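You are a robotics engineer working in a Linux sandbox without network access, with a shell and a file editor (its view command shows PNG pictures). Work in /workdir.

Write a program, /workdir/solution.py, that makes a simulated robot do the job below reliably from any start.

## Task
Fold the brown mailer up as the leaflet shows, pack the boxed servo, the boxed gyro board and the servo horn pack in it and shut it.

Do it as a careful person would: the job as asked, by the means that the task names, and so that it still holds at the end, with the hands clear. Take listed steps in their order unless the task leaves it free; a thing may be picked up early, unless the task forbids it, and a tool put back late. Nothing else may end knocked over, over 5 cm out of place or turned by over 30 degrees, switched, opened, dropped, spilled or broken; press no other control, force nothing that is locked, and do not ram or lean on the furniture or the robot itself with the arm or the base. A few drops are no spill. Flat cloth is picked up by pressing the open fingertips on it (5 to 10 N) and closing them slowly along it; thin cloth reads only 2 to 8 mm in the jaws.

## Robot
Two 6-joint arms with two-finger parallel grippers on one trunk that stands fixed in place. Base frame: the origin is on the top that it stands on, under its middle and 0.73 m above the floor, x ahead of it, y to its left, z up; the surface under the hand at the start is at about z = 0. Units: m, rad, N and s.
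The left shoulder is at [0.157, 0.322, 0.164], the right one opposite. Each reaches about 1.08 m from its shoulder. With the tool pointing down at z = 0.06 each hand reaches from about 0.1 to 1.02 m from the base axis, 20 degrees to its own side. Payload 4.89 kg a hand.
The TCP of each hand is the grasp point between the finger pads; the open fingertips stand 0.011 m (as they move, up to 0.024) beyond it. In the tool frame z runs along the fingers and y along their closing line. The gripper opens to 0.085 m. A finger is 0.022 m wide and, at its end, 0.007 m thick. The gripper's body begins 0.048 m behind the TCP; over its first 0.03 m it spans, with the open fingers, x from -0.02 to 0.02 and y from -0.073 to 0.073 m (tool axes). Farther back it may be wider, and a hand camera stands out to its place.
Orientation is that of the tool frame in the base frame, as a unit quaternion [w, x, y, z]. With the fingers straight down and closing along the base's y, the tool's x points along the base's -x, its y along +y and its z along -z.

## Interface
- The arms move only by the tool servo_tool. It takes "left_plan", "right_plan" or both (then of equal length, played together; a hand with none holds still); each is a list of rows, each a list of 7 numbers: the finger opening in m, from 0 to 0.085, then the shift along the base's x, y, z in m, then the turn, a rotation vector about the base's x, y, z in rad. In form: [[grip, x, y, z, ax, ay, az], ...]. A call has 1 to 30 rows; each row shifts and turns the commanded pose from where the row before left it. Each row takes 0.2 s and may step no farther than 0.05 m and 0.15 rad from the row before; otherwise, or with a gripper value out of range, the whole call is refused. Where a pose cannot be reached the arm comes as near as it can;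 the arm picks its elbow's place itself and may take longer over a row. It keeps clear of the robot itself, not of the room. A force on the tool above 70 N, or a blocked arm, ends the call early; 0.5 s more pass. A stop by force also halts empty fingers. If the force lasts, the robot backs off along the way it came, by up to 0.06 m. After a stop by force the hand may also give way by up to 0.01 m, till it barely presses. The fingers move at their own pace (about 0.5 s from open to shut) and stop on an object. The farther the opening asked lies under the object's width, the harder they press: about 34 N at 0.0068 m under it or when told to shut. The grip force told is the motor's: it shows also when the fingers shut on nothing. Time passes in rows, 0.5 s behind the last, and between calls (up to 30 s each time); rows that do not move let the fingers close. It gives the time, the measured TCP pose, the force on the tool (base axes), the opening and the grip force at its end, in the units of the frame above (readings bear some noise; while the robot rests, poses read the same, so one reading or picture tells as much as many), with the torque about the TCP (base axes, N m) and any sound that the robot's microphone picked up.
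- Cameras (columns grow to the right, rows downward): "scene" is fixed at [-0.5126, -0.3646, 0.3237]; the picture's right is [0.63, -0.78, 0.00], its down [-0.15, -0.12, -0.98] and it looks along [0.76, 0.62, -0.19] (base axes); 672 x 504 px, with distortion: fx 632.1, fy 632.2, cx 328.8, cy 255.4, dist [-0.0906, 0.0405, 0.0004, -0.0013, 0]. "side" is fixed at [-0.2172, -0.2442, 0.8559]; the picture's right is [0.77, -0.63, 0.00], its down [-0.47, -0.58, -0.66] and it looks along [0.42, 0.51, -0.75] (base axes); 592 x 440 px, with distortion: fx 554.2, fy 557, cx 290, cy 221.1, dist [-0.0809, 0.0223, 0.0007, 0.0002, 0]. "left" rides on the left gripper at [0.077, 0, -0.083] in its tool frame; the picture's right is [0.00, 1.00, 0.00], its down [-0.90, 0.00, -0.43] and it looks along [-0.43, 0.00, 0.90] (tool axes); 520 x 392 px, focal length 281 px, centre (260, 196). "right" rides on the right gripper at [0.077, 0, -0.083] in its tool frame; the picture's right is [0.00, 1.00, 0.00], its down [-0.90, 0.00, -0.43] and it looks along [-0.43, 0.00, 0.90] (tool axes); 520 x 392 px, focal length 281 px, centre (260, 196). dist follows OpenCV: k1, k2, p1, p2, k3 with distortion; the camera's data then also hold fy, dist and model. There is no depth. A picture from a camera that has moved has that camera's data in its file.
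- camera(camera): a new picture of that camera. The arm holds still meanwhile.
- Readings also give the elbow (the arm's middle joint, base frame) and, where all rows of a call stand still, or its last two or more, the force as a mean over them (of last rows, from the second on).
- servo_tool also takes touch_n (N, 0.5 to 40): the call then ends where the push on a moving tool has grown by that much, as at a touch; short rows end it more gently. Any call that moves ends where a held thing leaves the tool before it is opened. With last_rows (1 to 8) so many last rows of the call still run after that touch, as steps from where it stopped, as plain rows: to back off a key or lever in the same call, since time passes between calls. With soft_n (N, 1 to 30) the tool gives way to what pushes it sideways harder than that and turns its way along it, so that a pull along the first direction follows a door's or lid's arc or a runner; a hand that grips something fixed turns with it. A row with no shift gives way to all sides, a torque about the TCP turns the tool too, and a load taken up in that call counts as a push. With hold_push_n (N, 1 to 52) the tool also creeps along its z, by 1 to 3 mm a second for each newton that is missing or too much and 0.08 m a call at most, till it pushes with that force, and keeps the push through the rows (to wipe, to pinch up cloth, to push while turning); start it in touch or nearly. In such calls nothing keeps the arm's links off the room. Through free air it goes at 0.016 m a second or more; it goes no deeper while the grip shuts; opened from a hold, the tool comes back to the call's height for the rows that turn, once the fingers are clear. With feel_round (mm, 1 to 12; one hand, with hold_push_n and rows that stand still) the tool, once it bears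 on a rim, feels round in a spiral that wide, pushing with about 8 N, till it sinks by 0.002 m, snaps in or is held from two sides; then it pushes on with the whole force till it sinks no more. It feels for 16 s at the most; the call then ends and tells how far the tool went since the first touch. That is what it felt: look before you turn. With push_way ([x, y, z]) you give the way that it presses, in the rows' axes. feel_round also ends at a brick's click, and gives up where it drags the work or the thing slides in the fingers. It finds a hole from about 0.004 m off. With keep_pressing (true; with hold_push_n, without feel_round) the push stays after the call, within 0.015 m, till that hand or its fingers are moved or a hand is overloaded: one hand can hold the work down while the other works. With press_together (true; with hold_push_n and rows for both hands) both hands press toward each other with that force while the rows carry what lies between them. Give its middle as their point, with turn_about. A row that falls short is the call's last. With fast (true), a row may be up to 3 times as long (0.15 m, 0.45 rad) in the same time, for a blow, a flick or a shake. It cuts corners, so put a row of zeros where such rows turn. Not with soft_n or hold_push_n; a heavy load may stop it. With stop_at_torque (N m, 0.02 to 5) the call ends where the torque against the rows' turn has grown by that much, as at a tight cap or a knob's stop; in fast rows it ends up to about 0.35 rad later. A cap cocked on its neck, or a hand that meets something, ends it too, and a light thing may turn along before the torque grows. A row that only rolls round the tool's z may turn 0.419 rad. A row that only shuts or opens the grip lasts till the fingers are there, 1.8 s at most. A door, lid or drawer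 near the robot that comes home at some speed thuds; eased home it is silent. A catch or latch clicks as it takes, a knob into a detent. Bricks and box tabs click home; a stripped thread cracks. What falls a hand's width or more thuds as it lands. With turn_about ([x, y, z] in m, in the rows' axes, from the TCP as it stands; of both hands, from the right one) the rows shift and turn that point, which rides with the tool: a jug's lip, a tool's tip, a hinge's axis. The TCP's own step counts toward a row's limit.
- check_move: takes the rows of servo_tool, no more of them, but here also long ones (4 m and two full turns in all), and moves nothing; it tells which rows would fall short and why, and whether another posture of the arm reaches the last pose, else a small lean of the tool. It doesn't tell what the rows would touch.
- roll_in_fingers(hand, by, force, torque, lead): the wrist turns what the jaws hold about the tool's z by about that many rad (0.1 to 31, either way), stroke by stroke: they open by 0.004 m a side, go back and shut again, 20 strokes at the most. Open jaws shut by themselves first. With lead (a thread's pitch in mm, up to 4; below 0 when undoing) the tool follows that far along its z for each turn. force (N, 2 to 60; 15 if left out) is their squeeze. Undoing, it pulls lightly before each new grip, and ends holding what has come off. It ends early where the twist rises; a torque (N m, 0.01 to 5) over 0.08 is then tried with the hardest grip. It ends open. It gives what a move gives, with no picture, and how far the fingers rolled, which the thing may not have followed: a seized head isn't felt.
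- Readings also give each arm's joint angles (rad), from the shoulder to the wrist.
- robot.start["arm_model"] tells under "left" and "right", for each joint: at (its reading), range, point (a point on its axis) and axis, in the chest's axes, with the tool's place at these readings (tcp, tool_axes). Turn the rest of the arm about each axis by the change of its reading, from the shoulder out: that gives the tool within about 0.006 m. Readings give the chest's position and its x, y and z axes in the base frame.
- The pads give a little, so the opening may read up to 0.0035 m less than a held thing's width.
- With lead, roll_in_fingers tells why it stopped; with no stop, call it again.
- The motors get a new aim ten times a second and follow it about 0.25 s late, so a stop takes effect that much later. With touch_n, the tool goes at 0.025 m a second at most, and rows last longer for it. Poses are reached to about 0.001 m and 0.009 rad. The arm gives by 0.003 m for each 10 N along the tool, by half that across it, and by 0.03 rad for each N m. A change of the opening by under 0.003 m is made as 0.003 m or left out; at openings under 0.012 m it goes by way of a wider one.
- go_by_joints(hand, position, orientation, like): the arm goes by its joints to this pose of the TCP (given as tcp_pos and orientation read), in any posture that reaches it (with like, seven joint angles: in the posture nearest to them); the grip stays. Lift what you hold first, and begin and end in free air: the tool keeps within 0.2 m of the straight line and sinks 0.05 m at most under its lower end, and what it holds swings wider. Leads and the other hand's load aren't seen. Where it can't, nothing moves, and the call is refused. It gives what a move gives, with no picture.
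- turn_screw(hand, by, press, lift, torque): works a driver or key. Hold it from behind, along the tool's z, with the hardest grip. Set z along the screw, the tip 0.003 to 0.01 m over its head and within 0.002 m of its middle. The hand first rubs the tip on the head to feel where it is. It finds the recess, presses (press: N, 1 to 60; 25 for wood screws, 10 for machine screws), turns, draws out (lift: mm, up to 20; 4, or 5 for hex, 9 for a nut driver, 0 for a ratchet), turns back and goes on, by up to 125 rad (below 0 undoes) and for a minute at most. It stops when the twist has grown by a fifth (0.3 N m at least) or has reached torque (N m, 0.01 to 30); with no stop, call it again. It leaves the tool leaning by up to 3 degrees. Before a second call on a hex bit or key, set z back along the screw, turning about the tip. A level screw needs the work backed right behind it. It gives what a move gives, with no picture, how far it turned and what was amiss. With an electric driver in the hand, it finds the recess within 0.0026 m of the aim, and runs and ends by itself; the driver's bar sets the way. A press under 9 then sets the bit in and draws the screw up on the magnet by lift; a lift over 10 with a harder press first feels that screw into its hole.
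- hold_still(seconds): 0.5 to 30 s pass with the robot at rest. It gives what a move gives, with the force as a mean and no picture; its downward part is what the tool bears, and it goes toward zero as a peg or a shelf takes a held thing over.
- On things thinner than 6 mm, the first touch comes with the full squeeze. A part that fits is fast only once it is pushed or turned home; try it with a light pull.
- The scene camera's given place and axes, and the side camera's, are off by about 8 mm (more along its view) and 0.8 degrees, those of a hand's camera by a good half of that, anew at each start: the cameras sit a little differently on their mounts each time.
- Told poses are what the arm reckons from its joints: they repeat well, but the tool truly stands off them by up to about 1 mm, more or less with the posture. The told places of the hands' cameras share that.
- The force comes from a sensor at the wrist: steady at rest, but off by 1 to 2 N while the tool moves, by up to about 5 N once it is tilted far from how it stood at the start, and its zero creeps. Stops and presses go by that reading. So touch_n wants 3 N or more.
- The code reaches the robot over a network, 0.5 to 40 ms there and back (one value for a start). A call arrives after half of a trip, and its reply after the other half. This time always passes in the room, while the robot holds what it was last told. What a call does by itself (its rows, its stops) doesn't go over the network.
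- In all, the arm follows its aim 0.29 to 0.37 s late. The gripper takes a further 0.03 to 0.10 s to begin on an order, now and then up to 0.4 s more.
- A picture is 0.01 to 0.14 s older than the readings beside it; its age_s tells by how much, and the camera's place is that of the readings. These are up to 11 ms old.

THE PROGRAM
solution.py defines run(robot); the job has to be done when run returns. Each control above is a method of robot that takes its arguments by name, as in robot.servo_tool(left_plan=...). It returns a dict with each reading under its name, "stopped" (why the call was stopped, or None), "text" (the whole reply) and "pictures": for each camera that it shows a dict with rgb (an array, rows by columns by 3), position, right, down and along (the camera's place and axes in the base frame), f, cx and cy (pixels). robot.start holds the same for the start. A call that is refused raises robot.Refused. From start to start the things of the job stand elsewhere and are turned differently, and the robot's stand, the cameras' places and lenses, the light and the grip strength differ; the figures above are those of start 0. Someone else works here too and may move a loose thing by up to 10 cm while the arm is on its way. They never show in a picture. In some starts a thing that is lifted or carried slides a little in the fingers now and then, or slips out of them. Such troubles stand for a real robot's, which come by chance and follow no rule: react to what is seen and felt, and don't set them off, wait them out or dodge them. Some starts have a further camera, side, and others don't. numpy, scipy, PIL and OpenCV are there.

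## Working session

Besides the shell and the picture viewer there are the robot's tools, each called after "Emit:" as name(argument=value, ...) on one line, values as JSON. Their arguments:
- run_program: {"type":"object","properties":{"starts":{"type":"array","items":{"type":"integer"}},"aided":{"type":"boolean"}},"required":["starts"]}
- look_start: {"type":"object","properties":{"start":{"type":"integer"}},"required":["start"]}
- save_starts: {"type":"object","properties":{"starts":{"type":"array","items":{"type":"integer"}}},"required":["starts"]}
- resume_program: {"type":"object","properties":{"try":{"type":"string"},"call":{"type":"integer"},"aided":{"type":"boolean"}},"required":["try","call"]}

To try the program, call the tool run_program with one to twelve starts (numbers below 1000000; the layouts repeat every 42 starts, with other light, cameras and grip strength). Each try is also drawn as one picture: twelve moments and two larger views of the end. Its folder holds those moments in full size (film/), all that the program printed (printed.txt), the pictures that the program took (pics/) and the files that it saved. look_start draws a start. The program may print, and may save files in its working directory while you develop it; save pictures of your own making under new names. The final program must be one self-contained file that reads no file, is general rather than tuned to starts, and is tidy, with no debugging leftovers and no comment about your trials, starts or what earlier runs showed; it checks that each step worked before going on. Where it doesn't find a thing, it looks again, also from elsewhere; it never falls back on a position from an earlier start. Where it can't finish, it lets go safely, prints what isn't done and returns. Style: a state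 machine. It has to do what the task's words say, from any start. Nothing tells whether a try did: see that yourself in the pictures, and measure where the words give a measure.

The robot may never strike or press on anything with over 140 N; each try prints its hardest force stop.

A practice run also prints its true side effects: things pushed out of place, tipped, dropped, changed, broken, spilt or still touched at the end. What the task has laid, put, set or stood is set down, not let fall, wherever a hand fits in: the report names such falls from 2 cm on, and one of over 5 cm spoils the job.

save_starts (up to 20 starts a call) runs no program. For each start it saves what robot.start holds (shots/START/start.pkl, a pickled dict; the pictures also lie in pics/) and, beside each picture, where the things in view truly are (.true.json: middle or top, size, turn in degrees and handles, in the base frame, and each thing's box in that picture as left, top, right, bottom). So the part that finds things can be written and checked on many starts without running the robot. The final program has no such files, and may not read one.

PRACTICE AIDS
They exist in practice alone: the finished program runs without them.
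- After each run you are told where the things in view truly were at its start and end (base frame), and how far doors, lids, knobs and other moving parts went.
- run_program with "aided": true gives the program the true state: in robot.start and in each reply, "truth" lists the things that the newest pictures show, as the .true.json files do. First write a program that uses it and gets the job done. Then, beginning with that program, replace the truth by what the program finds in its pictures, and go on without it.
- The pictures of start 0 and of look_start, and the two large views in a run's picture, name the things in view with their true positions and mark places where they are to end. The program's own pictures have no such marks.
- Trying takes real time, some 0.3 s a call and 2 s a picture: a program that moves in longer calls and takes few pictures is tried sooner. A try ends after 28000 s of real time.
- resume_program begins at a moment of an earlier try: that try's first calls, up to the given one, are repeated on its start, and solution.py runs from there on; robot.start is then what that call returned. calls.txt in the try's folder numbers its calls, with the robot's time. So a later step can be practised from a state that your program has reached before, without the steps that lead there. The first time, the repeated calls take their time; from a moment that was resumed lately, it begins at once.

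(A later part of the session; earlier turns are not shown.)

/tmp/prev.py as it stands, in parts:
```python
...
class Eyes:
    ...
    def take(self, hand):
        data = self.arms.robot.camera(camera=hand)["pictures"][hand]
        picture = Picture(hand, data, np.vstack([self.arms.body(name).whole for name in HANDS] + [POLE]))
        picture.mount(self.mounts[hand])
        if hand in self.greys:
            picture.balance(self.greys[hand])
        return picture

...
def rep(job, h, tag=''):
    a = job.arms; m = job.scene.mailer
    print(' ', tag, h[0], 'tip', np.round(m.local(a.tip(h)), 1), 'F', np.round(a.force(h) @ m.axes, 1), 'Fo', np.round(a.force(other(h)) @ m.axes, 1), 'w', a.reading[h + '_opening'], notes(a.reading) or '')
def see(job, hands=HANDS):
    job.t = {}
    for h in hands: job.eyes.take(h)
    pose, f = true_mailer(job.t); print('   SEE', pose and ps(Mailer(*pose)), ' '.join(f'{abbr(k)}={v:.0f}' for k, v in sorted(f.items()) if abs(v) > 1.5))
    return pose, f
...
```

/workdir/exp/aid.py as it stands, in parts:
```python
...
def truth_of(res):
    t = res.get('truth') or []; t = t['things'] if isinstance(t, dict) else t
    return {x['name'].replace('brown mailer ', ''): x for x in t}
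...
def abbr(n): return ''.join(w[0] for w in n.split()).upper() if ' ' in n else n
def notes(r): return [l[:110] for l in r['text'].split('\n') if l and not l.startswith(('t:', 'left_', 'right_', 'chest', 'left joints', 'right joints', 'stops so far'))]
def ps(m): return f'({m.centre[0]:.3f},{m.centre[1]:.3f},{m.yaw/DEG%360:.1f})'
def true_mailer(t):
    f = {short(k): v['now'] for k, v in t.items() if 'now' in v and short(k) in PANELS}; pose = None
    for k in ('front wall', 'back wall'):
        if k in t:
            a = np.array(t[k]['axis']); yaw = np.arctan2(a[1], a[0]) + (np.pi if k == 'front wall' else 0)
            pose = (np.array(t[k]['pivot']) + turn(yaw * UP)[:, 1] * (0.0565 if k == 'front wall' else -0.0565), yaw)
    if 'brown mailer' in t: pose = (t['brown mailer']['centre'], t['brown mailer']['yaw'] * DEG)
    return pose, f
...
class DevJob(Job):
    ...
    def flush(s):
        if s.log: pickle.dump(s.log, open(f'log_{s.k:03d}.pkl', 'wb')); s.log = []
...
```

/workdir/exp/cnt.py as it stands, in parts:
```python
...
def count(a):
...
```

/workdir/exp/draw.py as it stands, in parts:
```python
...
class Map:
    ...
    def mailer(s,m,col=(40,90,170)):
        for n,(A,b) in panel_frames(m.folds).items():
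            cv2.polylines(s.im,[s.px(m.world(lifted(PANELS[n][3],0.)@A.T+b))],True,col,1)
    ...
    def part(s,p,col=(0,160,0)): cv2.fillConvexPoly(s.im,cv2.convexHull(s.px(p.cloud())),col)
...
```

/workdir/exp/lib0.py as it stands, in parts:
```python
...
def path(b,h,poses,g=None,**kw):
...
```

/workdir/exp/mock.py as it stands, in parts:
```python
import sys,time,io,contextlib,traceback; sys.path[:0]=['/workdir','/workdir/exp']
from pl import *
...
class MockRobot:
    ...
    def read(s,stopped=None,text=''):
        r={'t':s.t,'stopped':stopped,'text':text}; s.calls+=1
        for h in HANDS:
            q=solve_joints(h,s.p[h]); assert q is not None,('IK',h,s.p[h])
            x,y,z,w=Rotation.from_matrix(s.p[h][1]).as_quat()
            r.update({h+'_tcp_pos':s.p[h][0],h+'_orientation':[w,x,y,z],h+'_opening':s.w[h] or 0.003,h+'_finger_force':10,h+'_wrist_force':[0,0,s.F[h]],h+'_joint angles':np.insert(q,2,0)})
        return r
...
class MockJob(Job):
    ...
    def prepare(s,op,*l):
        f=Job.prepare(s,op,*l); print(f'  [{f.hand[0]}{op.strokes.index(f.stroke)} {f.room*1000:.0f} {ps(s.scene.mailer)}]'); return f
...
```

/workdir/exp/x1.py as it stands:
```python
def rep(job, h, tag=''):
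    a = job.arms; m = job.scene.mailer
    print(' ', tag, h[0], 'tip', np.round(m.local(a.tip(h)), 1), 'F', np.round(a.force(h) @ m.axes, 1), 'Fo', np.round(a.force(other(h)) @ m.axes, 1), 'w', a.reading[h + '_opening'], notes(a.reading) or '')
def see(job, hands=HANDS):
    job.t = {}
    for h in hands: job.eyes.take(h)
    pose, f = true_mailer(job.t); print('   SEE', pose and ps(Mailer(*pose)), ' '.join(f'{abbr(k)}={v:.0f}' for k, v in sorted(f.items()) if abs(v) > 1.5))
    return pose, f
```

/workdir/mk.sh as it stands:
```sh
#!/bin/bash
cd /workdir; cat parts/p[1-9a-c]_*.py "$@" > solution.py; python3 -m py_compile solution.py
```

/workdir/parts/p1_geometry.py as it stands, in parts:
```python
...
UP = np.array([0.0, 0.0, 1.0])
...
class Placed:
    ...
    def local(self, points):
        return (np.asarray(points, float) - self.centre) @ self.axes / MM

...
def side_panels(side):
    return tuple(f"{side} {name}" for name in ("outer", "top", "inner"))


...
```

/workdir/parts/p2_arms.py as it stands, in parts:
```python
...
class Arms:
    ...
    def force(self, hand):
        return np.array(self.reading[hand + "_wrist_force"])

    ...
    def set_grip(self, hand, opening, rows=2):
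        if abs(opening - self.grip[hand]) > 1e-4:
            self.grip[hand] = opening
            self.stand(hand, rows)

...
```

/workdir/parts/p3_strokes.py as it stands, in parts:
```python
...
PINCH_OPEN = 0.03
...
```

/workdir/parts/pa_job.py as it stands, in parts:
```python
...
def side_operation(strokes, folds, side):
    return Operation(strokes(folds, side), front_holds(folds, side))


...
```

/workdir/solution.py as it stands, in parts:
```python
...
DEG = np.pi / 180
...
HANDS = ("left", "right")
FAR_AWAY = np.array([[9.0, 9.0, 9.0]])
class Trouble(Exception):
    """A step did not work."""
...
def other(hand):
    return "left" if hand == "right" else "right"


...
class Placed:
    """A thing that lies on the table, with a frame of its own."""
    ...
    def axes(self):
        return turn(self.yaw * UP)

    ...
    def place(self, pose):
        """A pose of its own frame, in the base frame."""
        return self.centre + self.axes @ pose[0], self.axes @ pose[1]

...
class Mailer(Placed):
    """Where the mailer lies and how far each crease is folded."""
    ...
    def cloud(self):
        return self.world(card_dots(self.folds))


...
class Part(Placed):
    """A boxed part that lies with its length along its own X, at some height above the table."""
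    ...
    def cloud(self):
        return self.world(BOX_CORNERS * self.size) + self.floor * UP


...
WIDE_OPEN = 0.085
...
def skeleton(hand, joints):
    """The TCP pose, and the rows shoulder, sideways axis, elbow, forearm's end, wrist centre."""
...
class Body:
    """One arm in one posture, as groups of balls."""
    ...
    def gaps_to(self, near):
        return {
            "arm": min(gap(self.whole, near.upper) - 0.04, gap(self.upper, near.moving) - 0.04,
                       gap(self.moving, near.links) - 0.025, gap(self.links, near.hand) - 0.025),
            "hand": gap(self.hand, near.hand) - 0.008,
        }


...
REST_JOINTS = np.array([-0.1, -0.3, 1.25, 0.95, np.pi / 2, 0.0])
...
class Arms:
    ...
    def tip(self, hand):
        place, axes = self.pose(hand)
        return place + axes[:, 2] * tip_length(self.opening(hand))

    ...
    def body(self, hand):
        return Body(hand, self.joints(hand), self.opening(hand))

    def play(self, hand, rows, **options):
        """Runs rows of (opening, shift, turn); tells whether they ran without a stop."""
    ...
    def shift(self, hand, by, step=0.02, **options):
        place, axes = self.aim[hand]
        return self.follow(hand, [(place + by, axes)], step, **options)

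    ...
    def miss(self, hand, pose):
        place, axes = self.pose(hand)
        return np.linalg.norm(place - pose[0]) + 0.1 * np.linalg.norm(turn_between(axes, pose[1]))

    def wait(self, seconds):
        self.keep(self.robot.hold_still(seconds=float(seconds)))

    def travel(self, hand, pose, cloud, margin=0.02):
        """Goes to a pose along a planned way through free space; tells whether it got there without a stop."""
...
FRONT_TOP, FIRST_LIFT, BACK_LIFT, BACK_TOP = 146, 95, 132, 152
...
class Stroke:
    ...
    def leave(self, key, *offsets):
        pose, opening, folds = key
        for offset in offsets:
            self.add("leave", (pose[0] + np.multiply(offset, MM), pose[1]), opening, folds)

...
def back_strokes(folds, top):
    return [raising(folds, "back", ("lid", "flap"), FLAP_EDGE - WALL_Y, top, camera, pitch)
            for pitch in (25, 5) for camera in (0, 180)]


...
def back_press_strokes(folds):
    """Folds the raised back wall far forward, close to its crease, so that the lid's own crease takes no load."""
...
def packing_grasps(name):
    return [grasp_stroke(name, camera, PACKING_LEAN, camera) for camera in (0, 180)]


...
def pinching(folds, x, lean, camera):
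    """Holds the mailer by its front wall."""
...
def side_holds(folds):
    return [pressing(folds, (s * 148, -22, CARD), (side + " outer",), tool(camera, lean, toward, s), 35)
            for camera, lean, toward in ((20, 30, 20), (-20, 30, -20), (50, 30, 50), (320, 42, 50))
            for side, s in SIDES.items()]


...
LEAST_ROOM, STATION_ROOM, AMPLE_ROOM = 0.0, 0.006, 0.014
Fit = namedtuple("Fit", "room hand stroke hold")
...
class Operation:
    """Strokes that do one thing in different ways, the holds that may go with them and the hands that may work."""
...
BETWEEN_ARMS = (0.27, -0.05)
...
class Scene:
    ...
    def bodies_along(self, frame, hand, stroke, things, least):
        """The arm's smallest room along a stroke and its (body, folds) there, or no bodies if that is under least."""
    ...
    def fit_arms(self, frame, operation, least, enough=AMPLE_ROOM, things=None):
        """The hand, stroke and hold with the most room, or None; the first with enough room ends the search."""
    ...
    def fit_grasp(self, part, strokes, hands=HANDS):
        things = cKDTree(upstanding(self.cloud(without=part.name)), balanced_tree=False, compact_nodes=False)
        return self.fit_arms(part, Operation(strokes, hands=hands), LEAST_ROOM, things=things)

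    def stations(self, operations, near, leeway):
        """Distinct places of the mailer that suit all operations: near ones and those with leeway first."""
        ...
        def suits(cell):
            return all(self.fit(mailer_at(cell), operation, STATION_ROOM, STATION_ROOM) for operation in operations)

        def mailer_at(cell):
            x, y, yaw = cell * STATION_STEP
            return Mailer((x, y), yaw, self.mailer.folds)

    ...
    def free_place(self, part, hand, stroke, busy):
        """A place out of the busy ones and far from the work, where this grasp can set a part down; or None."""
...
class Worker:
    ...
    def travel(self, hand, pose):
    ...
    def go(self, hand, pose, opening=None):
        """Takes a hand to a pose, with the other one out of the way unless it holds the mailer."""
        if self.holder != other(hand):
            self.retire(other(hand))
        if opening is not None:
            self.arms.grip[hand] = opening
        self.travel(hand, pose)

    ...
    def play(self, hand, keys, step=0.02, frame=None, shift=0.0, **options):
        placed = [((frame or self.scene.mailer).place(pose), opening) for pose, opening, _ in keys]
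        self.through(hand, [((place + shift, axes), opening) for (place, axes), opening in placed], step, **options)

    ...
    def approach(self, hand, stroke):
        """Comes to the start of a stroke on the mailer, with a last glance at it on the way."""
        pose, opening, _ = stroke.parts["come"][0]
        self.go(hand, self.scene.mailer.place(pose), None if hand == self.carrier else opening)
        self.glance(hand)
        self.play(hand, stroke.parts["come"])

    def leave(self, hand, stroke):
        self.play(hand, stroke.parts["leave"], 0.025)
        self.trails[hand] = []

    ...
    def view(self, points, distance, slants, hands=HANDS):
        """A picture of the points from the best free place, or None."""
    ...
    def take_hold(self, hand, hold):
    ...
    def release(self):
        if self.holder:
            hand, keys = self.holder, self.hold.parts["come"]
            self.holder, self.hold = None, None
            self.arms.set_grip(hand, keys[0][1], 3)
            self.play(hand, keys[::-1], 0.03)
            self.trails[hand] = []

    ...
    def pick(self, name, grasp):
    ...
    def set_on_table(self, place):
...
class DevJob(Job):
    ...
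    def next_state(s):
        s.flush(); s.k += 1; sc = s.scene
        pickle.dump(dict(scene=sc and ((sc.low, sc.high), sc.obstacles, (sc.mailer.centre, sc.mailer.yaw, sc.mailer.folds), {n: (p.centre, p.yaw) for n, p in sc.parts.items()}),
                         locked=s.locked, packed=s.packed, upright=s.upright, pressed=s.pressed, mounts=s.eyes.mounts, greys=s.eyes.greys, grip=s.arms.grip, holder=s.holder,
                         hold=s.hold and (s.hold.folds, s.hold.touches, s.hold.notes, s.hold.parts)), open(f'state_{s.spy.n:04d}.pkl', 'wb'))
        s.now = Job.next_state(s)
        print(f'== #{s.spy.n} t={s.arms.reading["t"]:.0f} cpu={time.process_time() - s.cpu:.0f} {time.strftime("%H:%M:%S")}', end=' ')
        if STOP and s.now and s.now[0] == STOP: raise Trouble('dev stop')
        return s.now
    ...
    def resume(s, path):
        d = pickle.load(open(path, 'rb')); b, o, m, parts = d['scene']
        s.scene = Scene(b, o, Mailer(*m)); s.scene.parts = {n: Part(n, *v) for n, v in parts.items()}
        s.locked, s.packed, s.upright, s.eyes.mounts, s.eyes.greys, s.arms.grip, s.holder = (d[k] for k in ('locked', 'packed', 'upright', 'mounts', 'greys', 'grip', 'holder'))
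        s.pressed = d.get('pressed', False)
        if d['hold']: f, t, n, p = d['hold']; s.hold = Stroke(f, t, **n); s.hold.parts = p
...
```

```bash
cd /workdir && cat > exp/ed.py <<'E'
def sub(f,a,b,n=1):
    f=f if '/' in f else __import__('glob').glob(f'/workdir/parts/p{f}_*.py')[0]
    s=open(f).read(); assert s.count(a)>=1,(f,a); assert n==0 or s.count(a)==n,(f,a,s.count(a)); open(f,'w').write(s.replace(a,b))
E
python3 - <<'E'
import sys; sys.path.insert(0,'/workdir/exp')
from ed import sub
sub('2','''REST_JOINTS = np.array([-0.1, -0.3, 1.25, 0.95, np.pi / 2, 0.0])
RESTS = {hand: skeleton(hand, REST_JOINTS)[0] for hand in HANDS}
RESTING = {hand: Body(hand, REST_JOINTS, WIDE_OPEN) for hand in HANDS}
SWINGING = np.vstack([Body(hand, REST_JOINTS + [pan, 0.3, 0, 0, 0, 0], WIDE_OPEN).upper[5:13]
''','''# Postures in which an arm waits: facing ahead, inward or outward.
RESTS = np.array([(pan, lift, elbow, lift + elbow, np.pi / 2, 0.0)
                  for pan, lift, elbow in ((-0.1, -0.3, 1.25), (1.25, -0.55, 1.42), (-1.0, -0.45, 1.33))])
RESTING = {hand: [Body(hand, joints, WIDE_OPEN) for joints in RESTS] for hand in HANDS}
SWINGING = np.vstack([Body(hand, RESTS[0] + [pan, 0.3, 0, 0, 0, 0], WIDE_OPEN).upper[5:13]
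''')
sub('4','Fit = namedtuple("Fit", "room hand stroke hold")','Fit = namedtuple("Fit", "room hand stroke hold rest")')
sub('4','''def low_balls(''','''def best_rest(hand, bodies):
    """(room, number) of the posture in which an arm best waits while the other one goes through these bodies."""
    rooms = []
    for waiting in RESTING[hand]:
        rooms.append(min(AMPLE_ROOM, *(value for body in bodies for value in body.gaps_to(waiting).values())))
        if rooms[-1] == AMPLE_ROOM:
            break
    return max(rooms), int(np.argmax(rooms))


def low_balls(''')
sub('4','''                    if hold is None:
                        room = min(own, *(min(body.gaps_to(RESTING[other(hand)]).values()) for body, _ in worker[::2]))
''','''                    rest = 0
                    if hold is None:
                        room, rest = best_rest(other(hand), [body for body, _ in worker[::-2]])
''')
sub('4','best = Fit(min(room, own), hand, stroke, hold)','best = Fit(min(room, own), hand, stroke, hold, rest)')
sub('4','''        grips = [fit for camera in (0, 180) for hand in HANDS
                 for operation in [Operation([pinching(folds, 0, 0, camera)], hands=(hand,))]
                 for fit in [self.fit_arms(mailer, operation, LEAST_ROOM)] if fit and self.fit_arms(station, operation, LEAST_ROOM)]
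''','''        grips = []
        for stroke, hand in itertools.product(carrying_strokes(folds), HANDS):
            ends = [self.bodies_along(place, hand, stroke, self.things, LEAST_ROOM)[1] for place in (mailer, station)]
            if all(ends):
                room, rest = best_rest(other(hand), [body for end in ends for body, _ in end])
                if room >= LEAST_ROOM:
                    grips.append(Fit(room, hand, stroke, None, rest))
''')
sub('4','**body.gaps_to(RESTING[other(fit.hand)]),','**body.gaps_to(RESTING[other(fit.hand)][fit.rest]),')
sub('4','''        def suits(cell):
            return all(self.fit(mailer_at(cell), operation, STATION_ROOM, STATION_ROOM) for operation in operations)
''','''        def suits(cell):
            return all(self.fit(mailer_at(cell), operation, STATION_ROOM, STATION_ROOM) for operation in operations)
''')
sub('4','''        """A place out of the busy ones and far from the work, where this grasp can set a part down; or None."""''','''        """A place out of the busy ones and far from the work where this grasp can set a part down, and its fit; or None."""''')
sub('4','''            if all(self.fit_grasp(place, strokes, (hand,)) for strokes in ([stroke], packing_grasps(part.name))):
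                return place
''','''            fit = self.fit_grasp(place, [stroke], (hand,))
            if fit and self.fit_grasp(place, packing_grasps(part.name), (hand,)):
                return place, fit
''')
sub('4','''"""A grasp of a part and a free place for it, or None."""''','''"""A grasp of a part, a free place for it and the fit there; or None."""''')
sub('4','''            place = grasp and self.free_place(part, hand, grasp.stroke, busy)
            if place:
                return grasp, place
''','''            parking = grasp and self.free_place(part, hand, grasp.stroke, busy)
            if parking:
                return grasp, *parking
''')
sub('3','''def base_holds(''','''def carrying_strokes(folds):
    return [pinching(folds, x, lean, camera) for x, lean in ((0, 0), (30, 20), (-30, -20)) for camera in (0, 180)]


def base_holds(''')
sub('9','''        self.trails = {hand: [] for hand in HANDS}

''','''        self.trails = {hand: [] for hand in HANDS}
        self.rests = {hand: 0 for hand in HANDS}

''')
sub('9','''        if self.arms.miss(hand, RESTS[hand]) > 0.01:
            self.travel(hand, RESTS[hand])
''','''        pose = skeleton(hand, RESTS[self.rests[hand]])[0]
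        if self.arms.miss(hand, pose) > 0.01:
            self.travel(hand, pose)

    def make_way(self, fit):
        self.rests[other(fit.hand)] = fit.rest
''')
sub('9','neighbours = {hand: RESTING[other(hand)] for hand in hands}','neighbours = {hand: RESTING[other(hand)][self.rests[other(hand)]] for hand in hands}')
sub('9','''        else:
            self.release()
        return fit
''','''        else:
            self.release()
        self.make_way(fit)
        return fit
''')
sub('9','''                    self.take_hold(fit.hand, fit.stroke)
''','''                    self.make_way(fit)
                    self.take_hold(fit.hand, fit.stroke)
''')
sub('9','''        hand, stroke = fit.hand, fit.stroke
        self.approach(hand, stroke)
        self.feel_down''','''        hand, stroke = fit.hand, fit.stroke
        self.make_way(fit)
        self.approach(hand, stroke)
        self.feel_down''')
sub('9','''        grasp, place = plan
        self.pick(name, grasp)
        self.set_on_table(place)
''','''        grasp, *parking = plan
        self.pick(name, grasp)
        self.set_on_table(*parking)
''')
sub('9','''        expected = self.scene.parts[name]
        self.go(''','''        expected = self.scene.parts[name]
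        self.make_way(grasp)
        self.go(''')
sub('9','''    def set_on_table(self, place):
        hand, (name, stroke) = self.carrier, self.load
        first, _, (last, opening, folds) = keys = stroke.parts["come"]
''','''    def set_on_table(self, place, fit):
        hand, (name, stroke) = self.carrier, self.load
        first, _, (last, opening, folds) = keys = stroke.parts["come"]
        self.make_way(fit)
''')
sub('9','''        place = self.scene.free_place(Part(name, self.arms.tip(hand), 0.0), hand, stroke, FAR_AWAY)
        if place is None:
            raise Trouble(f"there is no free place for the {name}")
        self.set_on_table(place)''','''        parking = self.scene.free_place(Part(name, self.arms.tip(hand), 0.0), hand, stroke, FAR_AWAY)
        if parking is None:
            raise Trouble(f"there is no free place for the {name}")
        self.set_on_table(*parking)''')
sub('9','self.scene.stations(operations[:count], self.scene.mailer, 0.012)','self.scene.stations([Operation(carrying_strokes(self.scene.mailer.folds)), *operations[:count]], self.scene.mailer, 0.012)')
sub('a','''        hand, keys = fit.hand, fit.stroke.parts
        self.go(hand, scene.mailer.place(keys["come"][0][0]))''','''        hand, keys = fit.hand, fit.stroke.parts
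        self.make_way(fit)
        self.go(hand, scene.mailer.place(keys["come"][0][0]))''')
sub('a','''        operation = Operation(back_strokes(folds, FIRST_LIFT), side_holds(folds))
        return list(itertools.islice(self.scene.stations([operation], Placed(BETWEEN_ARMS, self.scene.mailer.yaw), 0.03), 2))''','''        operations = [Operation(carrying_strokes(folds)), Operation(back_strokes(folds, FIRST_LIFT), side_holds(folds))]
        return list(itertools.islice(self.scene.stations(operations, Placed(BETWEEN_ARMS, self.scene.mailer.yaw), 0.03), 3))''')
sub('3','FRONT_TOP, FIRST_LIFT, BACK_LIFT, BACK_TOP = 146, 95, 132, 152','FRONT_TOP, FIRST_LIFT, BACK_LIFT, BACK_TOP = 146, 95, 132, 160')
E
./mk.sh && mkdir -p /tmp/mk && cp solution.py /tmp/mk/ && sed -i "s#sys.path\[:0\]=\['/workdir','/workdir/exp'\]#sys.path[:0]=['/tmp/mk','/workdir','/workdir/exp']#" exp/mock.py && head -5 exp/pl.py exp/mock.py
cat > exp/x2.py <<'E'
def wiggle(job):
    job.release(); m = job.scene.mailer
    fit = job.scene.fit_arms(m, Operation(carrying_strokes(m.folds)), -0.004); job.make_way(fit); job.take_hold(fit.hand, fit.stroke)
    for s in (1, -1, 1, -1): job.arms.shift(fit.hand, s * 0.028 * m.axes[:, 1], 0.014)
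    job.release(); job.arms.wait(15)
def look2(job):
    job.view(job.scene.mailer.cloud()[::8], 0.42, [(35, job.scene.mailer.yaw / DEG + b) for b in (225, 270, 315)]); pose, f = see(job, [h for h in HANDS if h != job.holder])
    job.scene.mailer = Mailer(*pose, job.folds | {k: v for k, v in f.items()})
def run(robot):
    global BACK_TOP
    job = DevJob(robot); job.resume('/workdir/runs/053_start23/state_0140.pkl'); a = job.arms
    for top in (158, 164, 170):
        BACK_TOP = top; print('TOP', top, time.strftime('%H:%M:%S'))
        ops = Operation(back_press_strokes(job.folds), side_holds(job.folds))
        fit = job.prepare(ops); h, st = fit.hand, fit.stroke
        job.approach(h, st); job.play(h, st.parts['fold'], 0.006); rep(job, h, 'top'); see(job)
        a.wait(6); job.play(h, st.parts['back']); job.leave(h, st); look2(job)
        wiggle(job); look2(job)
E
```

```text
==> exp/pl.py <==
import sys,time; sys.path[:0]=['/workdir','/workdir/exp']
from draw import *
def scene_of(i):
    t=truth(i); A='mailer leaflet' in t and t['mailer leaflet']['centre'][0]>0.2
    obst=FAR_AWAY

==> exp/mock.py <==
import sys,time,io,contextlib,traceback; sys.path[:0]=['/tmp/mk','/workdir','/workdir/exp']
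from pl import *
import solution as SOL
from common import start
class MockRobot:
```

```bash
cd /workdir && python3 - <<'E'
import sys; sys.path.insert(0,'/workdir/exp')
from ed import sub
sub('/workdir/exp/mock.py','from pl import *\nimport solution as SOL\n','import solution as SOL\nfrom pl import *\n')
E
cat > mock.sh <<'E'
#!/bin/bash
# builds a copy without dev files and runs the mock on it in the background
cd /workdir; mkdir -p /tmp/mk; cat parts/p[1-9a-c]_*.py > /tmp/mk/solution.py
OMP_NUM_THREADS=1 nohup nice -n 15 python3 exp/mock.py "$@" > /tmp/mock_all.txt 2>&1 &
E
chmod +x mock.sh; ./mock.sh 1 2 3 4 5 25 15 16 17 18 19 20 21 22 24 26 27 28 29 30 31 33 34 35 36 37 38 39 40 41; ./mk.sh exp/aid.py exp/x1.py exp/x2.py
```

```text
(no output)
```

Emit:
resume_program(try="053_start23", call=140, aided=true)

```text
start 23: the program crashed; ended at 732 s after 96 calls; force stops 0; side effects: pk mailer front is still touched; picture: runs/054_start23/film.png
truly, at the start (base frame, m): brown mailer middle [0.271, -0.088, 0.002], turned 123.0 degrees; boxed servo middle [0.241, -0.355, 0.01], turned -131.0 degrees; brown mailer inside top [0.267, -0.09, 0.003], turned 123.0 degrees; boxed gyro board middle [0.056, 0.094, 0.009], turned 40.0 degrees; servo horn pack middle [0.261, 0.208, 0.009], turned -30.0 degrees; brown mailer front wall middle [0.344, -0.04, 0.002], turned to 0.0 degrees (shut 90.0, open 0.0); brown mailer left front ear middle [0.406, -0.137, 0.002], turned to -0.0 degrees (shut 90.0, open 0.0); brown mailer right front ear middle [0.28, 0.055, 0.002], turned to -0.0 degrees (shut 90.0, open 0.0); brown mailer left inner wall middle [0.377, -0.251, 0.002], turned to 0.0 degrees (shut 90.0, open 0.0); brown mailer left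 wall top middle [0.358, -0.222, 0.002], turned to 0.0 degrees (shut 90.0, open 0.0)
truly, at the end (base frame, m): brown mailer middle [0.278, 0.015, 0.018], turned 174.0 degrees; boxed servo middle [0.4, -0.44, 0.01], turned -131.0 degrees; brown mailer inside top [0.278, 0.011, 0.021], turned 174.0 degrees; boxed gyro board middle [0.32, 0.558, 0.009], turned 85.0 degrees; servo horn pack middle [0.261, 0.208, 0.009], turned -30.0 degrees; brown mailer front wall middle [0.286, 0.094, 0.02], turned to 53.2 degrees (shut 90.0, open 0.0); brown mailer right front ear middle [0.172, 0.106, 0.018], turned to -4.0 degrees (shut 90.0, open 0.0); brown mailer left front ear middle [0.4, 0.082, 0.018], turned to -3.9 degrees (shut 90.0, open 0.0); brown mailer back wall middle [0.273, -0.029, 0.064], turned to 92.4 degrees (shut 90.0, open 0.0); brown mailer lid middle [0.276, 0.0, 0.146], turned to 0.4 degrees (shut 90.0, open 0.0); brown mailer right outer wall middle [0.154, 0.028, 0.018], turned to -0.0 degrees (shut 90.0, open 0.0); brown mailer left outer wall middle [0.402, 0.002, 0.018], turned to 0.7 degrees (shut 90.0, open 0.0); brown mailer right lid wing middle [0.172, 0.011, 0.146], turned to 0.1 degrees (shut 90.0, open 0.0); brown mailer left lid wing middle [0.381, -0.011, 0.146], turned to 0.0 degrees (shut 90.0, open 0.0); brown mailer tuck flap middle [0.279, 0.028, 0.223], turned to 1.1 degrees (shut 90.0, open 0.0); brown mailer right back ear middle [0.161, -0.029, 0.067], turned to -28.2 degrees (shut 90.0, open 0.0)
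truly, parts that move: brown mailer front wall turns from 90 (shut) to 0 (open) degrees: 0 at the start, 0 to 144 on the way, 53.2 at the end; brown mailer left front ear turns from 90 (shut) to 0 (open) degrees: -0 at the start, -20.9 to -0 on the way, -3.9 at the end; brown mailer right front ear turns from 90 (shut) to 0 (open) degrees: -0 at the start, -20.9 to -0 on the way, -4 at the end; brown mailer left inner wall turns from 90 (shut) to 0 (open) degrees: 0 at the start, 0 to 0 on the way, -0 at the end; brown mailer left wall top turns from 90 (shut) to 0 (open) degrees: 0 at the start, 0 to 1.5 on the way, 0.1 at the end; brown mailer back wall turns from 90 (shut) to 0 (open) degrees: -0 at the start, -0.1 to 155.3 on the way, 92.4 at the end; brown mailer right back ear turns from 90 (shut) to 0 (open) degrees: 0 at the start, -55.6 to 0.1 on the way, -28.2 at the end; brown mailer right outer wall turns from 90 (shut) to 0 (open) degrees: -0 at the start, -0 to 0.7 on the way, -0 at the end
TOP 158 15:46:59
    fit r0 hold 2 room 14 #0
    glance (0.282,0.003,193.0) err -5.4,1.5,0.5  
    CHEAT
  top r tip [-1.1 15.  27.7] F [ 2.5  9.9 16.2] Fo [ 0.2 -5.3 35.5] w 0.0 
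   SEE (0.280,0.015,189.0) back=145 front=84 LBE=-15 LFE=-8 RBE=-15
   SEE (0.280,0.015,189.0) back=86 front=84 LBE=-11 LFE=-8 RFE=-8
    glance (0.280,0.015,189.0) err 0.4,3.1,0.7  
   SEE (0.280,0.013,189.0) back=80 front=84 RBE=-11 RFE=-8
TOP 164 15:48:41
    glance (0.280,0.013,189.0) err -2.8,-3.6,0.3  
    CHEAT
    fit r0 hold 2 room 14 #38
  top r tip [-0.4  7.2 25. ] F [ 2.7 14.3 17.8] Fo [ 0.7 -5.1 35.6] w 0.0 
   SEE (0.279,0.029,184.0) back=148 front=84 LBE=-25 LFE=-8 RBE=-25
   SEE (0.279,0.029,184.0) back=90 front=83 LBE=-19 LFE=-8 RFE=-8
    glance (0.279,0.030,184.0) err -1.4,3.9,0.4  
    CHEAT
   SEE (0.279,0.030,184.0) back=85 front=84 RBE=-19 RFE=-8
TOP 170 15:50:25
    glance (0.279,0.030,184.0) err -2.0,-3.2,-0.1  
    fit r0 hold 2 room 14 #75
    glance (0.280,0.030,184.0) err -1.7,1.9,-0.3  
  top r tip [-0.8 -1.  23.1] F [ 3.  12.5 18.4] Fo [ 0.6 -4.3 32.8] w 0.0 
   SEE (0.279,0.053,176.0) back=151 front=84 LBE=-34 LFE=-8 RBE=-34
   SEE (0.279,0.053,176.0) back=93 front=75 LBE=-28 LFE=-8 RFE=-8
    glance (0.279,0.053,175.0) err -0.2,4.7,1.1  
    CHEAT
Traceback (most recent call last):
  File "solution.py", line 2453, in run
    wiggle(job); look2(job)
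    ~~~~~~^^^^^
  File "solution.py", line 2438, in wiggle
    fit = job.scene.fit_arms(m, Operation(carrying_strokes(m.folds)), -0.004); job.make_way(fit); job.take_hold(fit.hand, fit.stroke)
                                                                                                  ~~~~~~~~~~~~~^^^^^^^^^^^^^^^^^^^^^^
  File "solution.py", line 1901, in take_hold
    raise Trouble("the mailer is not held")
<run_path>.Trouble: the mailer is not held
```

```bash
cat /tmp/mock_all.txt
```

```text
1 cpu 191 sim 943 calls 323 pics 41 push 2 park 2 carry 5 | The mailer is packed and shut. {}
2 cpu 208 sim 978 calls 354 pics 47 push 3 park 2 carry 8 | The mailer is packed and shut. {}
3 cpu 177 sim 44 calls 16 pics 1 push 2 park 1 carry 0 | Not done: the boxed gyro board cannot be moved. {'the boxed gyro board cannot be moved': 2}
4 cpu 193 sim 981 calls 342 pics 44 push 3 park 2 carry 6 | The mailer is packed and shut. {}
5 cpu 147 sim 969 calls 335 pics 43 push 2 park 2 carry 6 | The mailer is packed and shut. {}
25 cpu 71 sim 885 calls 308 pics 40 push 3 park 2 carry 4 | The mailer is packed and shut. {}
15 cpu 115 sim 1003 calls 350 pics 45 push 3 park 3 carry 6 | The mailer is packed and shut. {}
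16 cpu 52 sim 979 calls 343 pics 45 push 4 park 2 carry 6 | The mailer is packed and shut. {}
17 cpu 105 sim 971 calls 345 pics 44 push 3 park 3 carry 6 | The mailer is packed and shut. {}
18 cpu 48 sim 910 calls 321 pics 42 push 3 park 3 carry 4 | The mailer is packed and shut. {}
```

```bash
cd /workdir && sed -n '309,325p' runs/053_start23/calls.txt | cut -c1-200; echo; sed -n '352,370p' runs/053_start0/calls.txt | cut -c1-200; ls runs/053_start23 | head -20; python3 exp/lg.py 053_start23 50 92;  python3 exp/lg.py 053_start23 55 92 pics
```

```text
309 985.3 s camera
310 989.7 s servo_tool
311 989.8 s camera
312 991.7 s servo_tool
313 998.4 s servo_tool
314 999.2 s servo_tool
315 1003.6 s servo_tool
316 1004.5 s servo_tool
317 1006.0 s servo_tool
318 1007.9 s servo_tool
319 1008.8 s servo_tool
320 1010.2 s servo_tool
321 1011.7 s servo_tool
322 1013.2 s servo_tool
323 1014.7 s servo_tool
324 1016.1 s servo_tool
325 1018.0 s servo_tool

352 1050.4 s camera
353 1054.7 s servo_tool
354 1054.7 s camera
355 1056.6 s servo_tool
356 1063.3 s servo_tool
357 1064.2 s servo_tool
358 1068.1 s servo_tool
359 1069.4 s servo_tool
360 1071.3 s servo_tool
361 1072.2 s servo_tool
362 1073.8 s servo_tool
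363 1075.2 s servo_tool
364 1077.4 s servo_tool
365 1078.9 s servo_tool
366 1080.4 s servo_tool
367 1082.8 s servo_tool
368 1084.3 s servo_tool
369 1085.8 s servo_tool
370 1087.3 s servo_tool
calls.txt
film
film.png
log_001.pkl
log_002.pkl
log_003.pkl
log_004.pkl
log_005.pkl
log_006.pkl
log_007.pkl
log_008.pkl
log_009.pkl
log_010.pkl
log_011.pkl
log_012.pkl
log_013.pkl
log_014.pkl
log_015.pkl
log_016.pkl
log_017.pkl
50 ('raise_front',) look (0.271,-0.088,123.0) front=84 LFE=-8 lid=-0 RFE=-8
56 ('raise_back',) park (0.271,-0.088,123.0) front=84 lid=-0 RFE=-8
58 ('raise_back',) park (0.271,-0.088,123.0) front=84 lid=-0 RFE=-8
60 ('raise_back',) look (0.271,-0.088,123.0) front=84 LFE=-8 lid=-0 RFE=-8
63 ('raise_back',) park (0.271,-0.088,123.0) front=84 LFE=-8 lid=-0
75 ('raise_back',) park (0.271,-0.088,123.0) front=84 lid=-0 RFE=-8
78 ('raise_back',) park (0.271,-0.088,123.0) front=84 lid=-0 RFE=-8
80 ('raise_back',) look (0.271,-0.088,123.0) front=84 LFE=-8 lid=-0 RFE=-8
83 ('raise_back',) park (0.271,-0.088,123.0) front=84 lid=-0 RFE=-8
```

View /workdir/v/tmp.jpg

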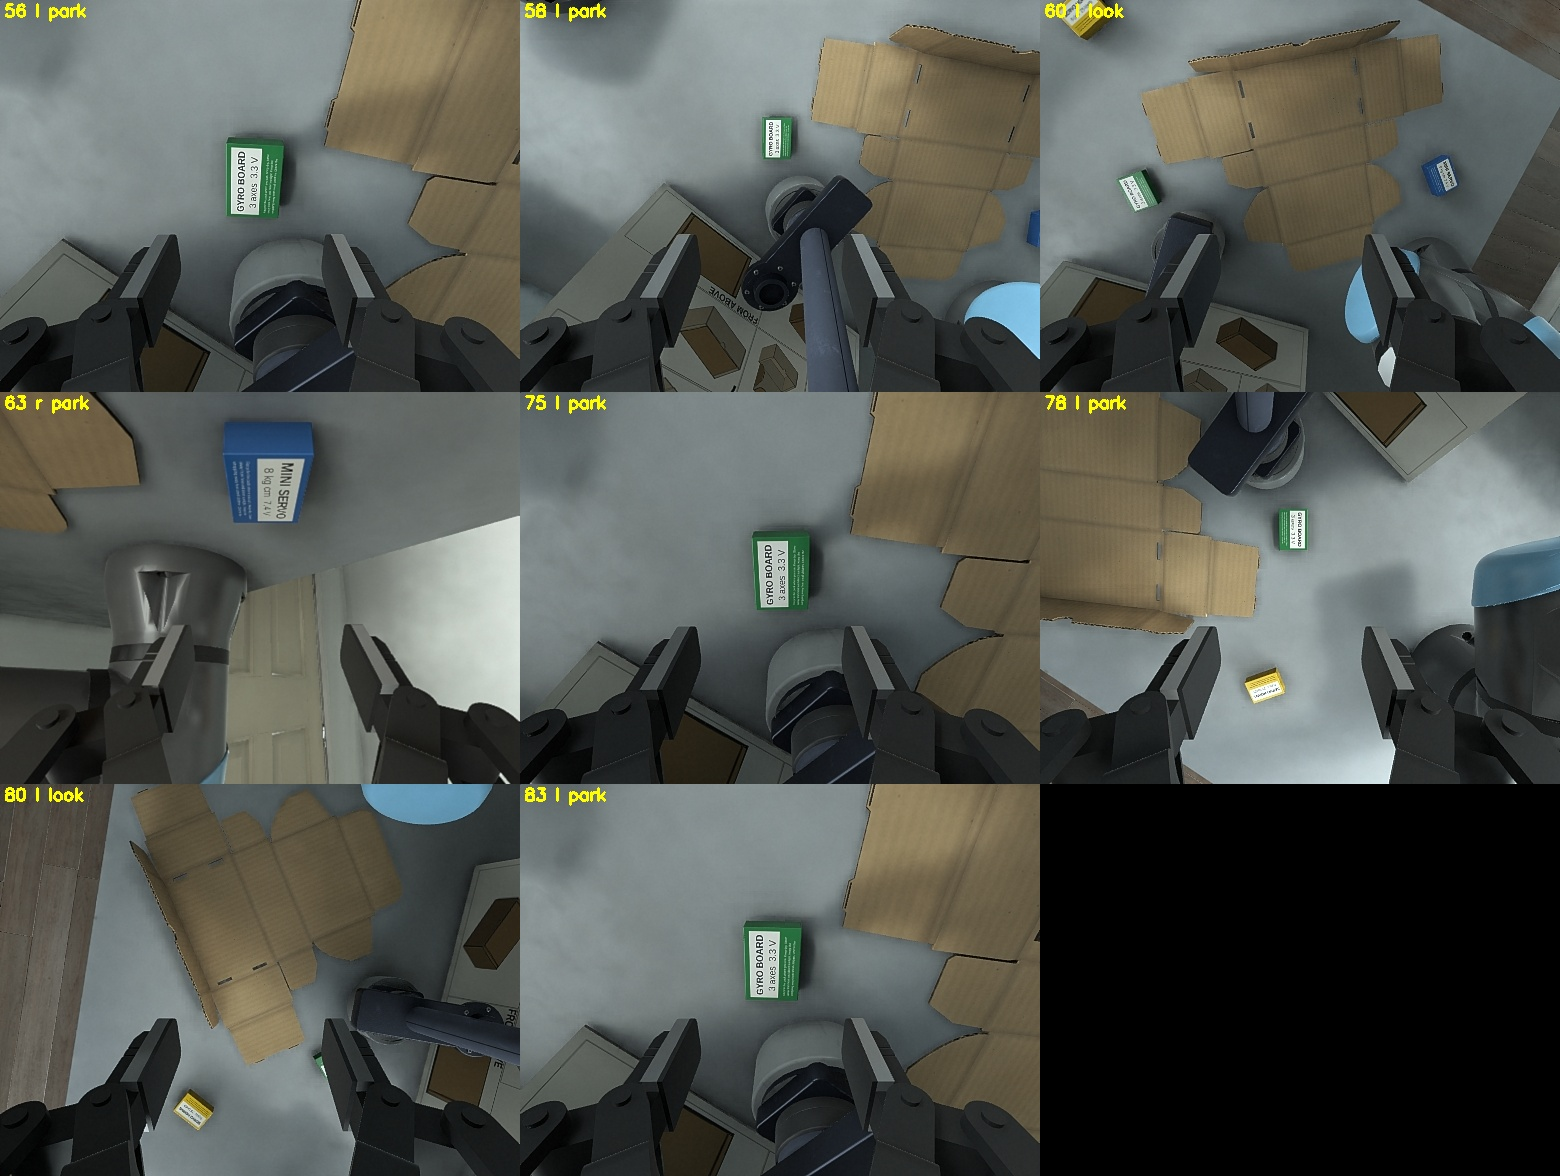

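```bash
cd /workdir && cat > exp/x1.py <<'E'
def rep(job, h, tag=''):
    a = job.arms; m = job.scene.mailer
    print(' ', tag, h[0], 'tip', np.round(m.local(a.tip(h)), 1), 'F', np.round(a.force(h) @ m.axes, 1), 'Fo', np.round(a.force(other(h)) @ m.axes, 1), 'w', a.reading[h + '_opening'], 'f', a.reading[h + '_finger_force'], [n[:60] for n in notes(a.reading)] or '')
def see(job, hands=HANDS, only=None):
    job.t = {}
    for h in hands:
        if h in HANDS: job.eyes.take(h)
        else: job.t.update(truth_of(job.spy.camera(camera=h)))
    pose, f = true_mailer(job.t); print('   SEE', pose and ps(Mailer(*pose)), ' '.join(f'{abbr(k)}={v:.0f}' for k, v in sorted(f.items()) if abs(v) > 1.5 and (not only or only in k or ' ' not in k)))
    return pose, f
E
cat > exp/x2.py <<'E'
def run(robot):
    job = DevJob(robot); job.resume('/workdir/runs/053_start23/state_0309.pkl'); a = job.arms; side = 'left'
    print(time.strftime('%H:%M:%S'))
    fit = job.prepare(side_operation(roll_strokes, job.folds, side)); h, st = fit.hand, fit.stroke
    job.approach(h, st); cams = ('left', 'right'); see(job, cams + ('scene',), side)
    for part, n, step in (('fold', 3, 0.008), ('shut', 1, 0.005)):
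        keys = st.parts[part]
        for k in range(0, len(keys), n):
            job.play(h, keys[k:k + n], step); f = keys[k:k + n][-1][2]; rep(job, h, [round(f[x]) for x in side_panels(side)]); see(job, cams, side)
    a.set_grip(h, 0.0, 3); rep(job, h, 'shut'); see(job, cams, side)
    a.set_grip(h, PINCH_OPEN, 3); rep(job, h, 'open'); see(job, cams, side)
    job.play(h, st.parts['leave'][:1], 0.004, shift=0.003 * UP); a.set_grip(h, 0.007, 3); rep(job, h, 'light'); see(job, cams, side)
    for _ in range(4):
        a.shift(h, -0.003 * UP, 0.001); rep(job, h, 'down'); see(job, cams, side)
    job.flush()
E
./mk.sh exp/aid.py exp/x1.py exp/x2.py
```

```text
(no output)
```

Emit:
resume_program(try="053_start23", call=309, aided=true)

```text
start 23: the program ran to its end; ended at 1036 s after 69 calls; force stops 0; side effects: pk mailer front is still touched; pk mailer left side is still touched; pk mailer left inner is still touched; picture: runs/055_start23/film.png
truly, at the start (base frame, m): brown mailer middle [0.271, -0.088, 0.002], turned 123.0 degrees; boxed servo middle [0.241, -0.355, 0.01], turned -131.0 degrees; brown mailer inside top [0.267, -0.09, 0.003], turned 123.0 degrees; boxed gyro board middle [0.056, 0.094, 0.009], turned 40.0 degrees; servo horn pack middle [0.261, 0.208, 0.009], turned -30.0 degrees; brown mailer front wall middle [0.344, -0.04, 0.002], turned to 0.0 degrees (shut 90.0, open 0.0); brown mailer left front ear middle [0.406, -0.137, 0.002], turned to -0.0 degrees (shut 90.0, open 0.0); brown mailer right front ear middle [0.28, 0.055, 0.002], turned to -0.0 degrees (shut 90.0, open 0.0); brown mailer left inner wall middle [0.377, -0.251, 0.002], turned to 0.0 degrees (shut 90.0, open 0.0); brown mailer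 left wall top middle [0.358, -0.222, 0.002], turned to 0.0 degrees (shut 90.0, open 0.0)
truly, at the end (base frame, m): brown mailer middle [0.24, 0.083, 0.002], turned -150.0 degrees; boxed servo middle [0.4, -0.44, 0.01], turned -131.0 degrees; brown mailer inside top [0.242, 0.079, 0.003], turned -150.0 degrees; servo horn pack middle [0.281, 0.68, 0.009], turned -27.0 degrees; brown mailer left inner wall middle [0.315, 0.126, 0.035], turned to 107.2 degrees (shut 90.0, open 0.0); brown mailer left outer wall middle [0.321, 0.13, 0.033], turned to 90.0 degrees (shut 90.0, open 0.0); brown mailer left front ear middle [0.302, 0.155, 0.032], turned to 89.6 degrees (shut 90.0, open 0.0); brown mailer left wall top middle [0.318, 0.128, 0.066], turned to 72.9 degrees (shut 90.0, open 0.0); brown mailer left back ear middle [0.336, 0.097, 0.035], turned to 89.6 degrees (shut 90.0, open 0.0); brown mailer right front ear middle [0.148, 0.065, 0.032], turned to 93.5 degrees (shut 90.0, open 0.0); brown mailer front wall middle [0.212, 0.131, 0.033], turned to 90.0 degrees (shut 90.0, open 0.0); brown mailer right back ear middle [0.18, 0.007, 0.035], turned to 90.1 degrees (shut 90.0, open 0.0); brown mailer right outer wall middle [0.132, 0.019, 0.002], turned to 0.1 degrees (shut 90.0, open 0.0); brown mailer back wall middle [0.271, 0.03, 0.033], turned to 82.7 degrees (shut 90.0, open 0.0); brown mailer left lid wing middle [0.367, 0.075, 0.119], turned to 0.7 degrees (shut 90.0, open 0.0); brown mailer right wall top middle [0.102, 0.002, 0.002], turned to 0.0 degrees (shut 90.0, open 0.0)
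truly, parts that move: brown mailer front wall turns from 90 (shut) to 0 (open) degrees: 0 at the start, 0 to 90.3 on the way, 90 at the end; brown mailer left front ear turns from 90 (shut) to 0 (open) degrees: -0 at the start, -8.1 to 158.8 on the way, 89.6 at the end; brown mailer right front ear turns from 90 (shut) to 0 (open) degrees: -0 at the start, -8.1 to 159 on the way, 93.5 at the end; brown mailer left inner wall turns from 90 (shut) to 0 (open) degrees: 0 at the start, 0 to 111.6 on the way, 107.2 at the end; brown mailer left wall top turns from 90 (shut) to 0 (open) degrees: 0 at the start, 0 to 77.8 on the way, 72.9 at the end; brown mailer left outer wall turns from 90 (shut) to 0 (open) degrees: -0.2 at the start, -0.2 to 90.5 on the way, 90 at the end; brown mailer left back ear turns from 90 (shut) to 0 (open) degrees: 0 at the start, -23.4 to 158.4 on the way, 89.6 at the end; brown mailer left lid wing turns from 90 (shut) to 0 (open) degrees: 0 at the start, 0 to 0.7 on the way, 0.7 at the end
ed pose is now the measured one']
  [90, 90, 40] l tip [-74.   -4.2  38.5] F [-0.5  0.9  1.7] Fo [1.3 0.5 0.4] w 0.0436 f 0.3 
   SEE (0.241,0.083,210.0) back=81 front=90 LBE=92 LFE=94 LI=55 LO=89 LT=76
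  [90, 90, 52] l tip [-75.3  -4.1  28. ] F [-0.6 -0.3  3.3] Fo [2.5 0.3 0.2] w 0.0387 f 0.9 
   SEE (0.241,0.083,210.0) back=82 front=90 LBE=94 LFE=94 LI=67 LO=90 LT=76
    #32 t=1012.3 ['stopped in row 2 (left hand): the held thing left the tool; the commanded pose is now the measured one']
  [90, 90, 61] l tip [-78.   -4.5  22.4] F [-0.5  0.7  2.7] Fo [ 1.9  0.2 -0.4] w 0.0331 f 1.3 
   SEE (0.240,0.082,210.0) back=82 front=90 LBE=94 LFE=94 LI=76 LO=90 LT=76
  [90, 90, 69] l tip [-80.9  -3.7  19.2] F [0.1 0.2 2. ] Fo [ 1.7  0.5 -0.3] w 0.0276 f 1.0 
   SEE (0.240,0.082,210.0) back=82 front=90 LBE=91 LFE=93 LI=84 LO=89 LT=76
  [90, 90, 76] l tip [-84.1  -4.   18. ] F [-0.7  0.8  2.4] Fo [2.7 0.3 0.2] w 0.0208 f 0.9 
   SEE (0.240,0.082,210.0) back=82 front=90 LBE=90 LFE=92 LI=91 LO=89 LT=76
  [90, 90, 83] l tip [-86.5  -3.8  17.8] F [0.8 0.7 3.8] Fo [ 1.4  0.5 -0.1] w 0.0168 f 5.5 
   SEE (0.240,0.082,210.0) back=82 front=90 LBE=90 LFE=90 LI=97 LO=89 LT=74
  [90, 90, 88] l tip [-88.5  -4.1  17.9] F [1.7 0.2 3.4] Fo [ 0.8  0.7 -0.1] w 0.0123 f 3.7 
   SEE (0.240,0.082,210.0) back=82 front=90 LBE=90 LFE=90 LI=107 LO=90 LT=70
  shut l tip [-89.6  -4.1  17.7] F [-2.1  0.9  3.2] Fo [ 3.2  0.3 -0.1] w 0.0092 f 40.2 
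   SEE (0.240,0.082,210.0) back=82 front=90 LBE=90 LFE=90 LI=111 LO=90 LT=69
  open l tip [-89.4  -4.2  17.6] F [ 1.3 -0.6  0. ] Fo [-0.2  0.8  0.2] w 0.03 f 0.8 
   SEE (0.241,0.083,210.0) back=82 front=90 LBE=89 LFE=90 LI=100 LO=89 LT=67
  light l tip [-89.5  -3.9  19.4] F [-2.5  0.5 -0.2] Fo [ 3.3  0.2 -0.1] w 0.0092 f 9.5 
   SEE (0.240,0.083,210.0) back=82 front=90 LBE=90 LFE=90 LI=112 LO=90 LT=68
  down l tip [-89.5  -3.7  19.1] F [-2.3  0.5  7.9] Fo [ 2.9  0.2 -0.3] w 0.0092 f 9.6 
   SEE (0.240,0.083,210.0) back=82 front=90 LBE=90 LFE=90 LI=112 LO=90 LT=68
  down l tip [-89.9  -3.7  18.6] F [-1.4 -0.6 15. ] Fo [ 3.   0.1 -0.3] w 0.0092 f 10.2 
   SEE (0.240,0.083,210.0) back=82 front=90 LBE=90 LFE=90 LI=110 LO=90 LT=70
  down l tip [-89.8  -3.4  16. ] F [-1.1 -0.5 16. ] Fo [2.8 0.3 0. ] w 0.0096 f 11.0 
   SEE (0.240,0.083,210.0) back=82 front=90 LBE=90 LFE=90 LI=109 LO=90 LT=71
  down l tip [-89.8  -3.2  12.7] F [-1.  -0.2 15.9] Fo [ 2.7  0.4 -0.2] w 0.0096 f 10.6 
   SEE (0.240,0.083,210.0) back=83 front=90 LBE=90 LFE=90 LI=107 LO=90 LT=73
```

```bash
cat /tmp/mock_all.txt | tail -n +11
```

```text
19 cpu 118 sim 992 calls 353 pics 46 push 3 park 3 carry 7 | The mailer is packed and shut. {}
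20 cpu 141 sim 1025 calls 355 pics 45 push 3 park 3 carry 6 | The mailer is packed and shut. {}
21 cpu 187 sim 1005 calls 347 pics 44 push 2 park 2 carry 7 | The mailer is packed and shut. {}
22 cpu 160 sim 975 calls 341 pics 45 push 5 park 2 carry 6 | The mailer is packed and shut. {}
24 cpu 133 sim 1007 calls 361 pics 46 push 3 park 4 carry 6 | The mailer is packed and shut. {}
26 cpu 103 sim 893 calls 323 pics 43 push 5 park 2 carry 5 | The mailer is packed and shut. {}
27 cpu 110 sim 883 calls 320 pics 43 push 4 park 2 carry 5 | The mailer is packed and shut. {}
28 cpu 99 sim 957 calls 345 pics 45 push 4 park 3 carry 6 | The mailer is packed and shut. {}
29 cpu 178 sim 1033 calls 361 pics 46 push 3 park 3 carry 7 | The mailer is packed and shut. {}
30 cpu 125 sim 429 calls 156 pics 21 push 1 park 2 carry 3 | Not done: fold_ear left back did not work. {'there is no free way for the right hand': 5}
31 cpu 168 sim 990 calls 348 pics 45 push 3 park 2 carry 7 | The mailer is packed and shut. {}
33 cpu 228 sim 1036 calls 359 pics 45 push 2 park 3 carry 7 | The mailer is packed and shut. {}
34 cpu 139 sim 958 calls 343 pics 46 push 3 park 3 carry 6 | The mailer is packed and shut. {}
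```

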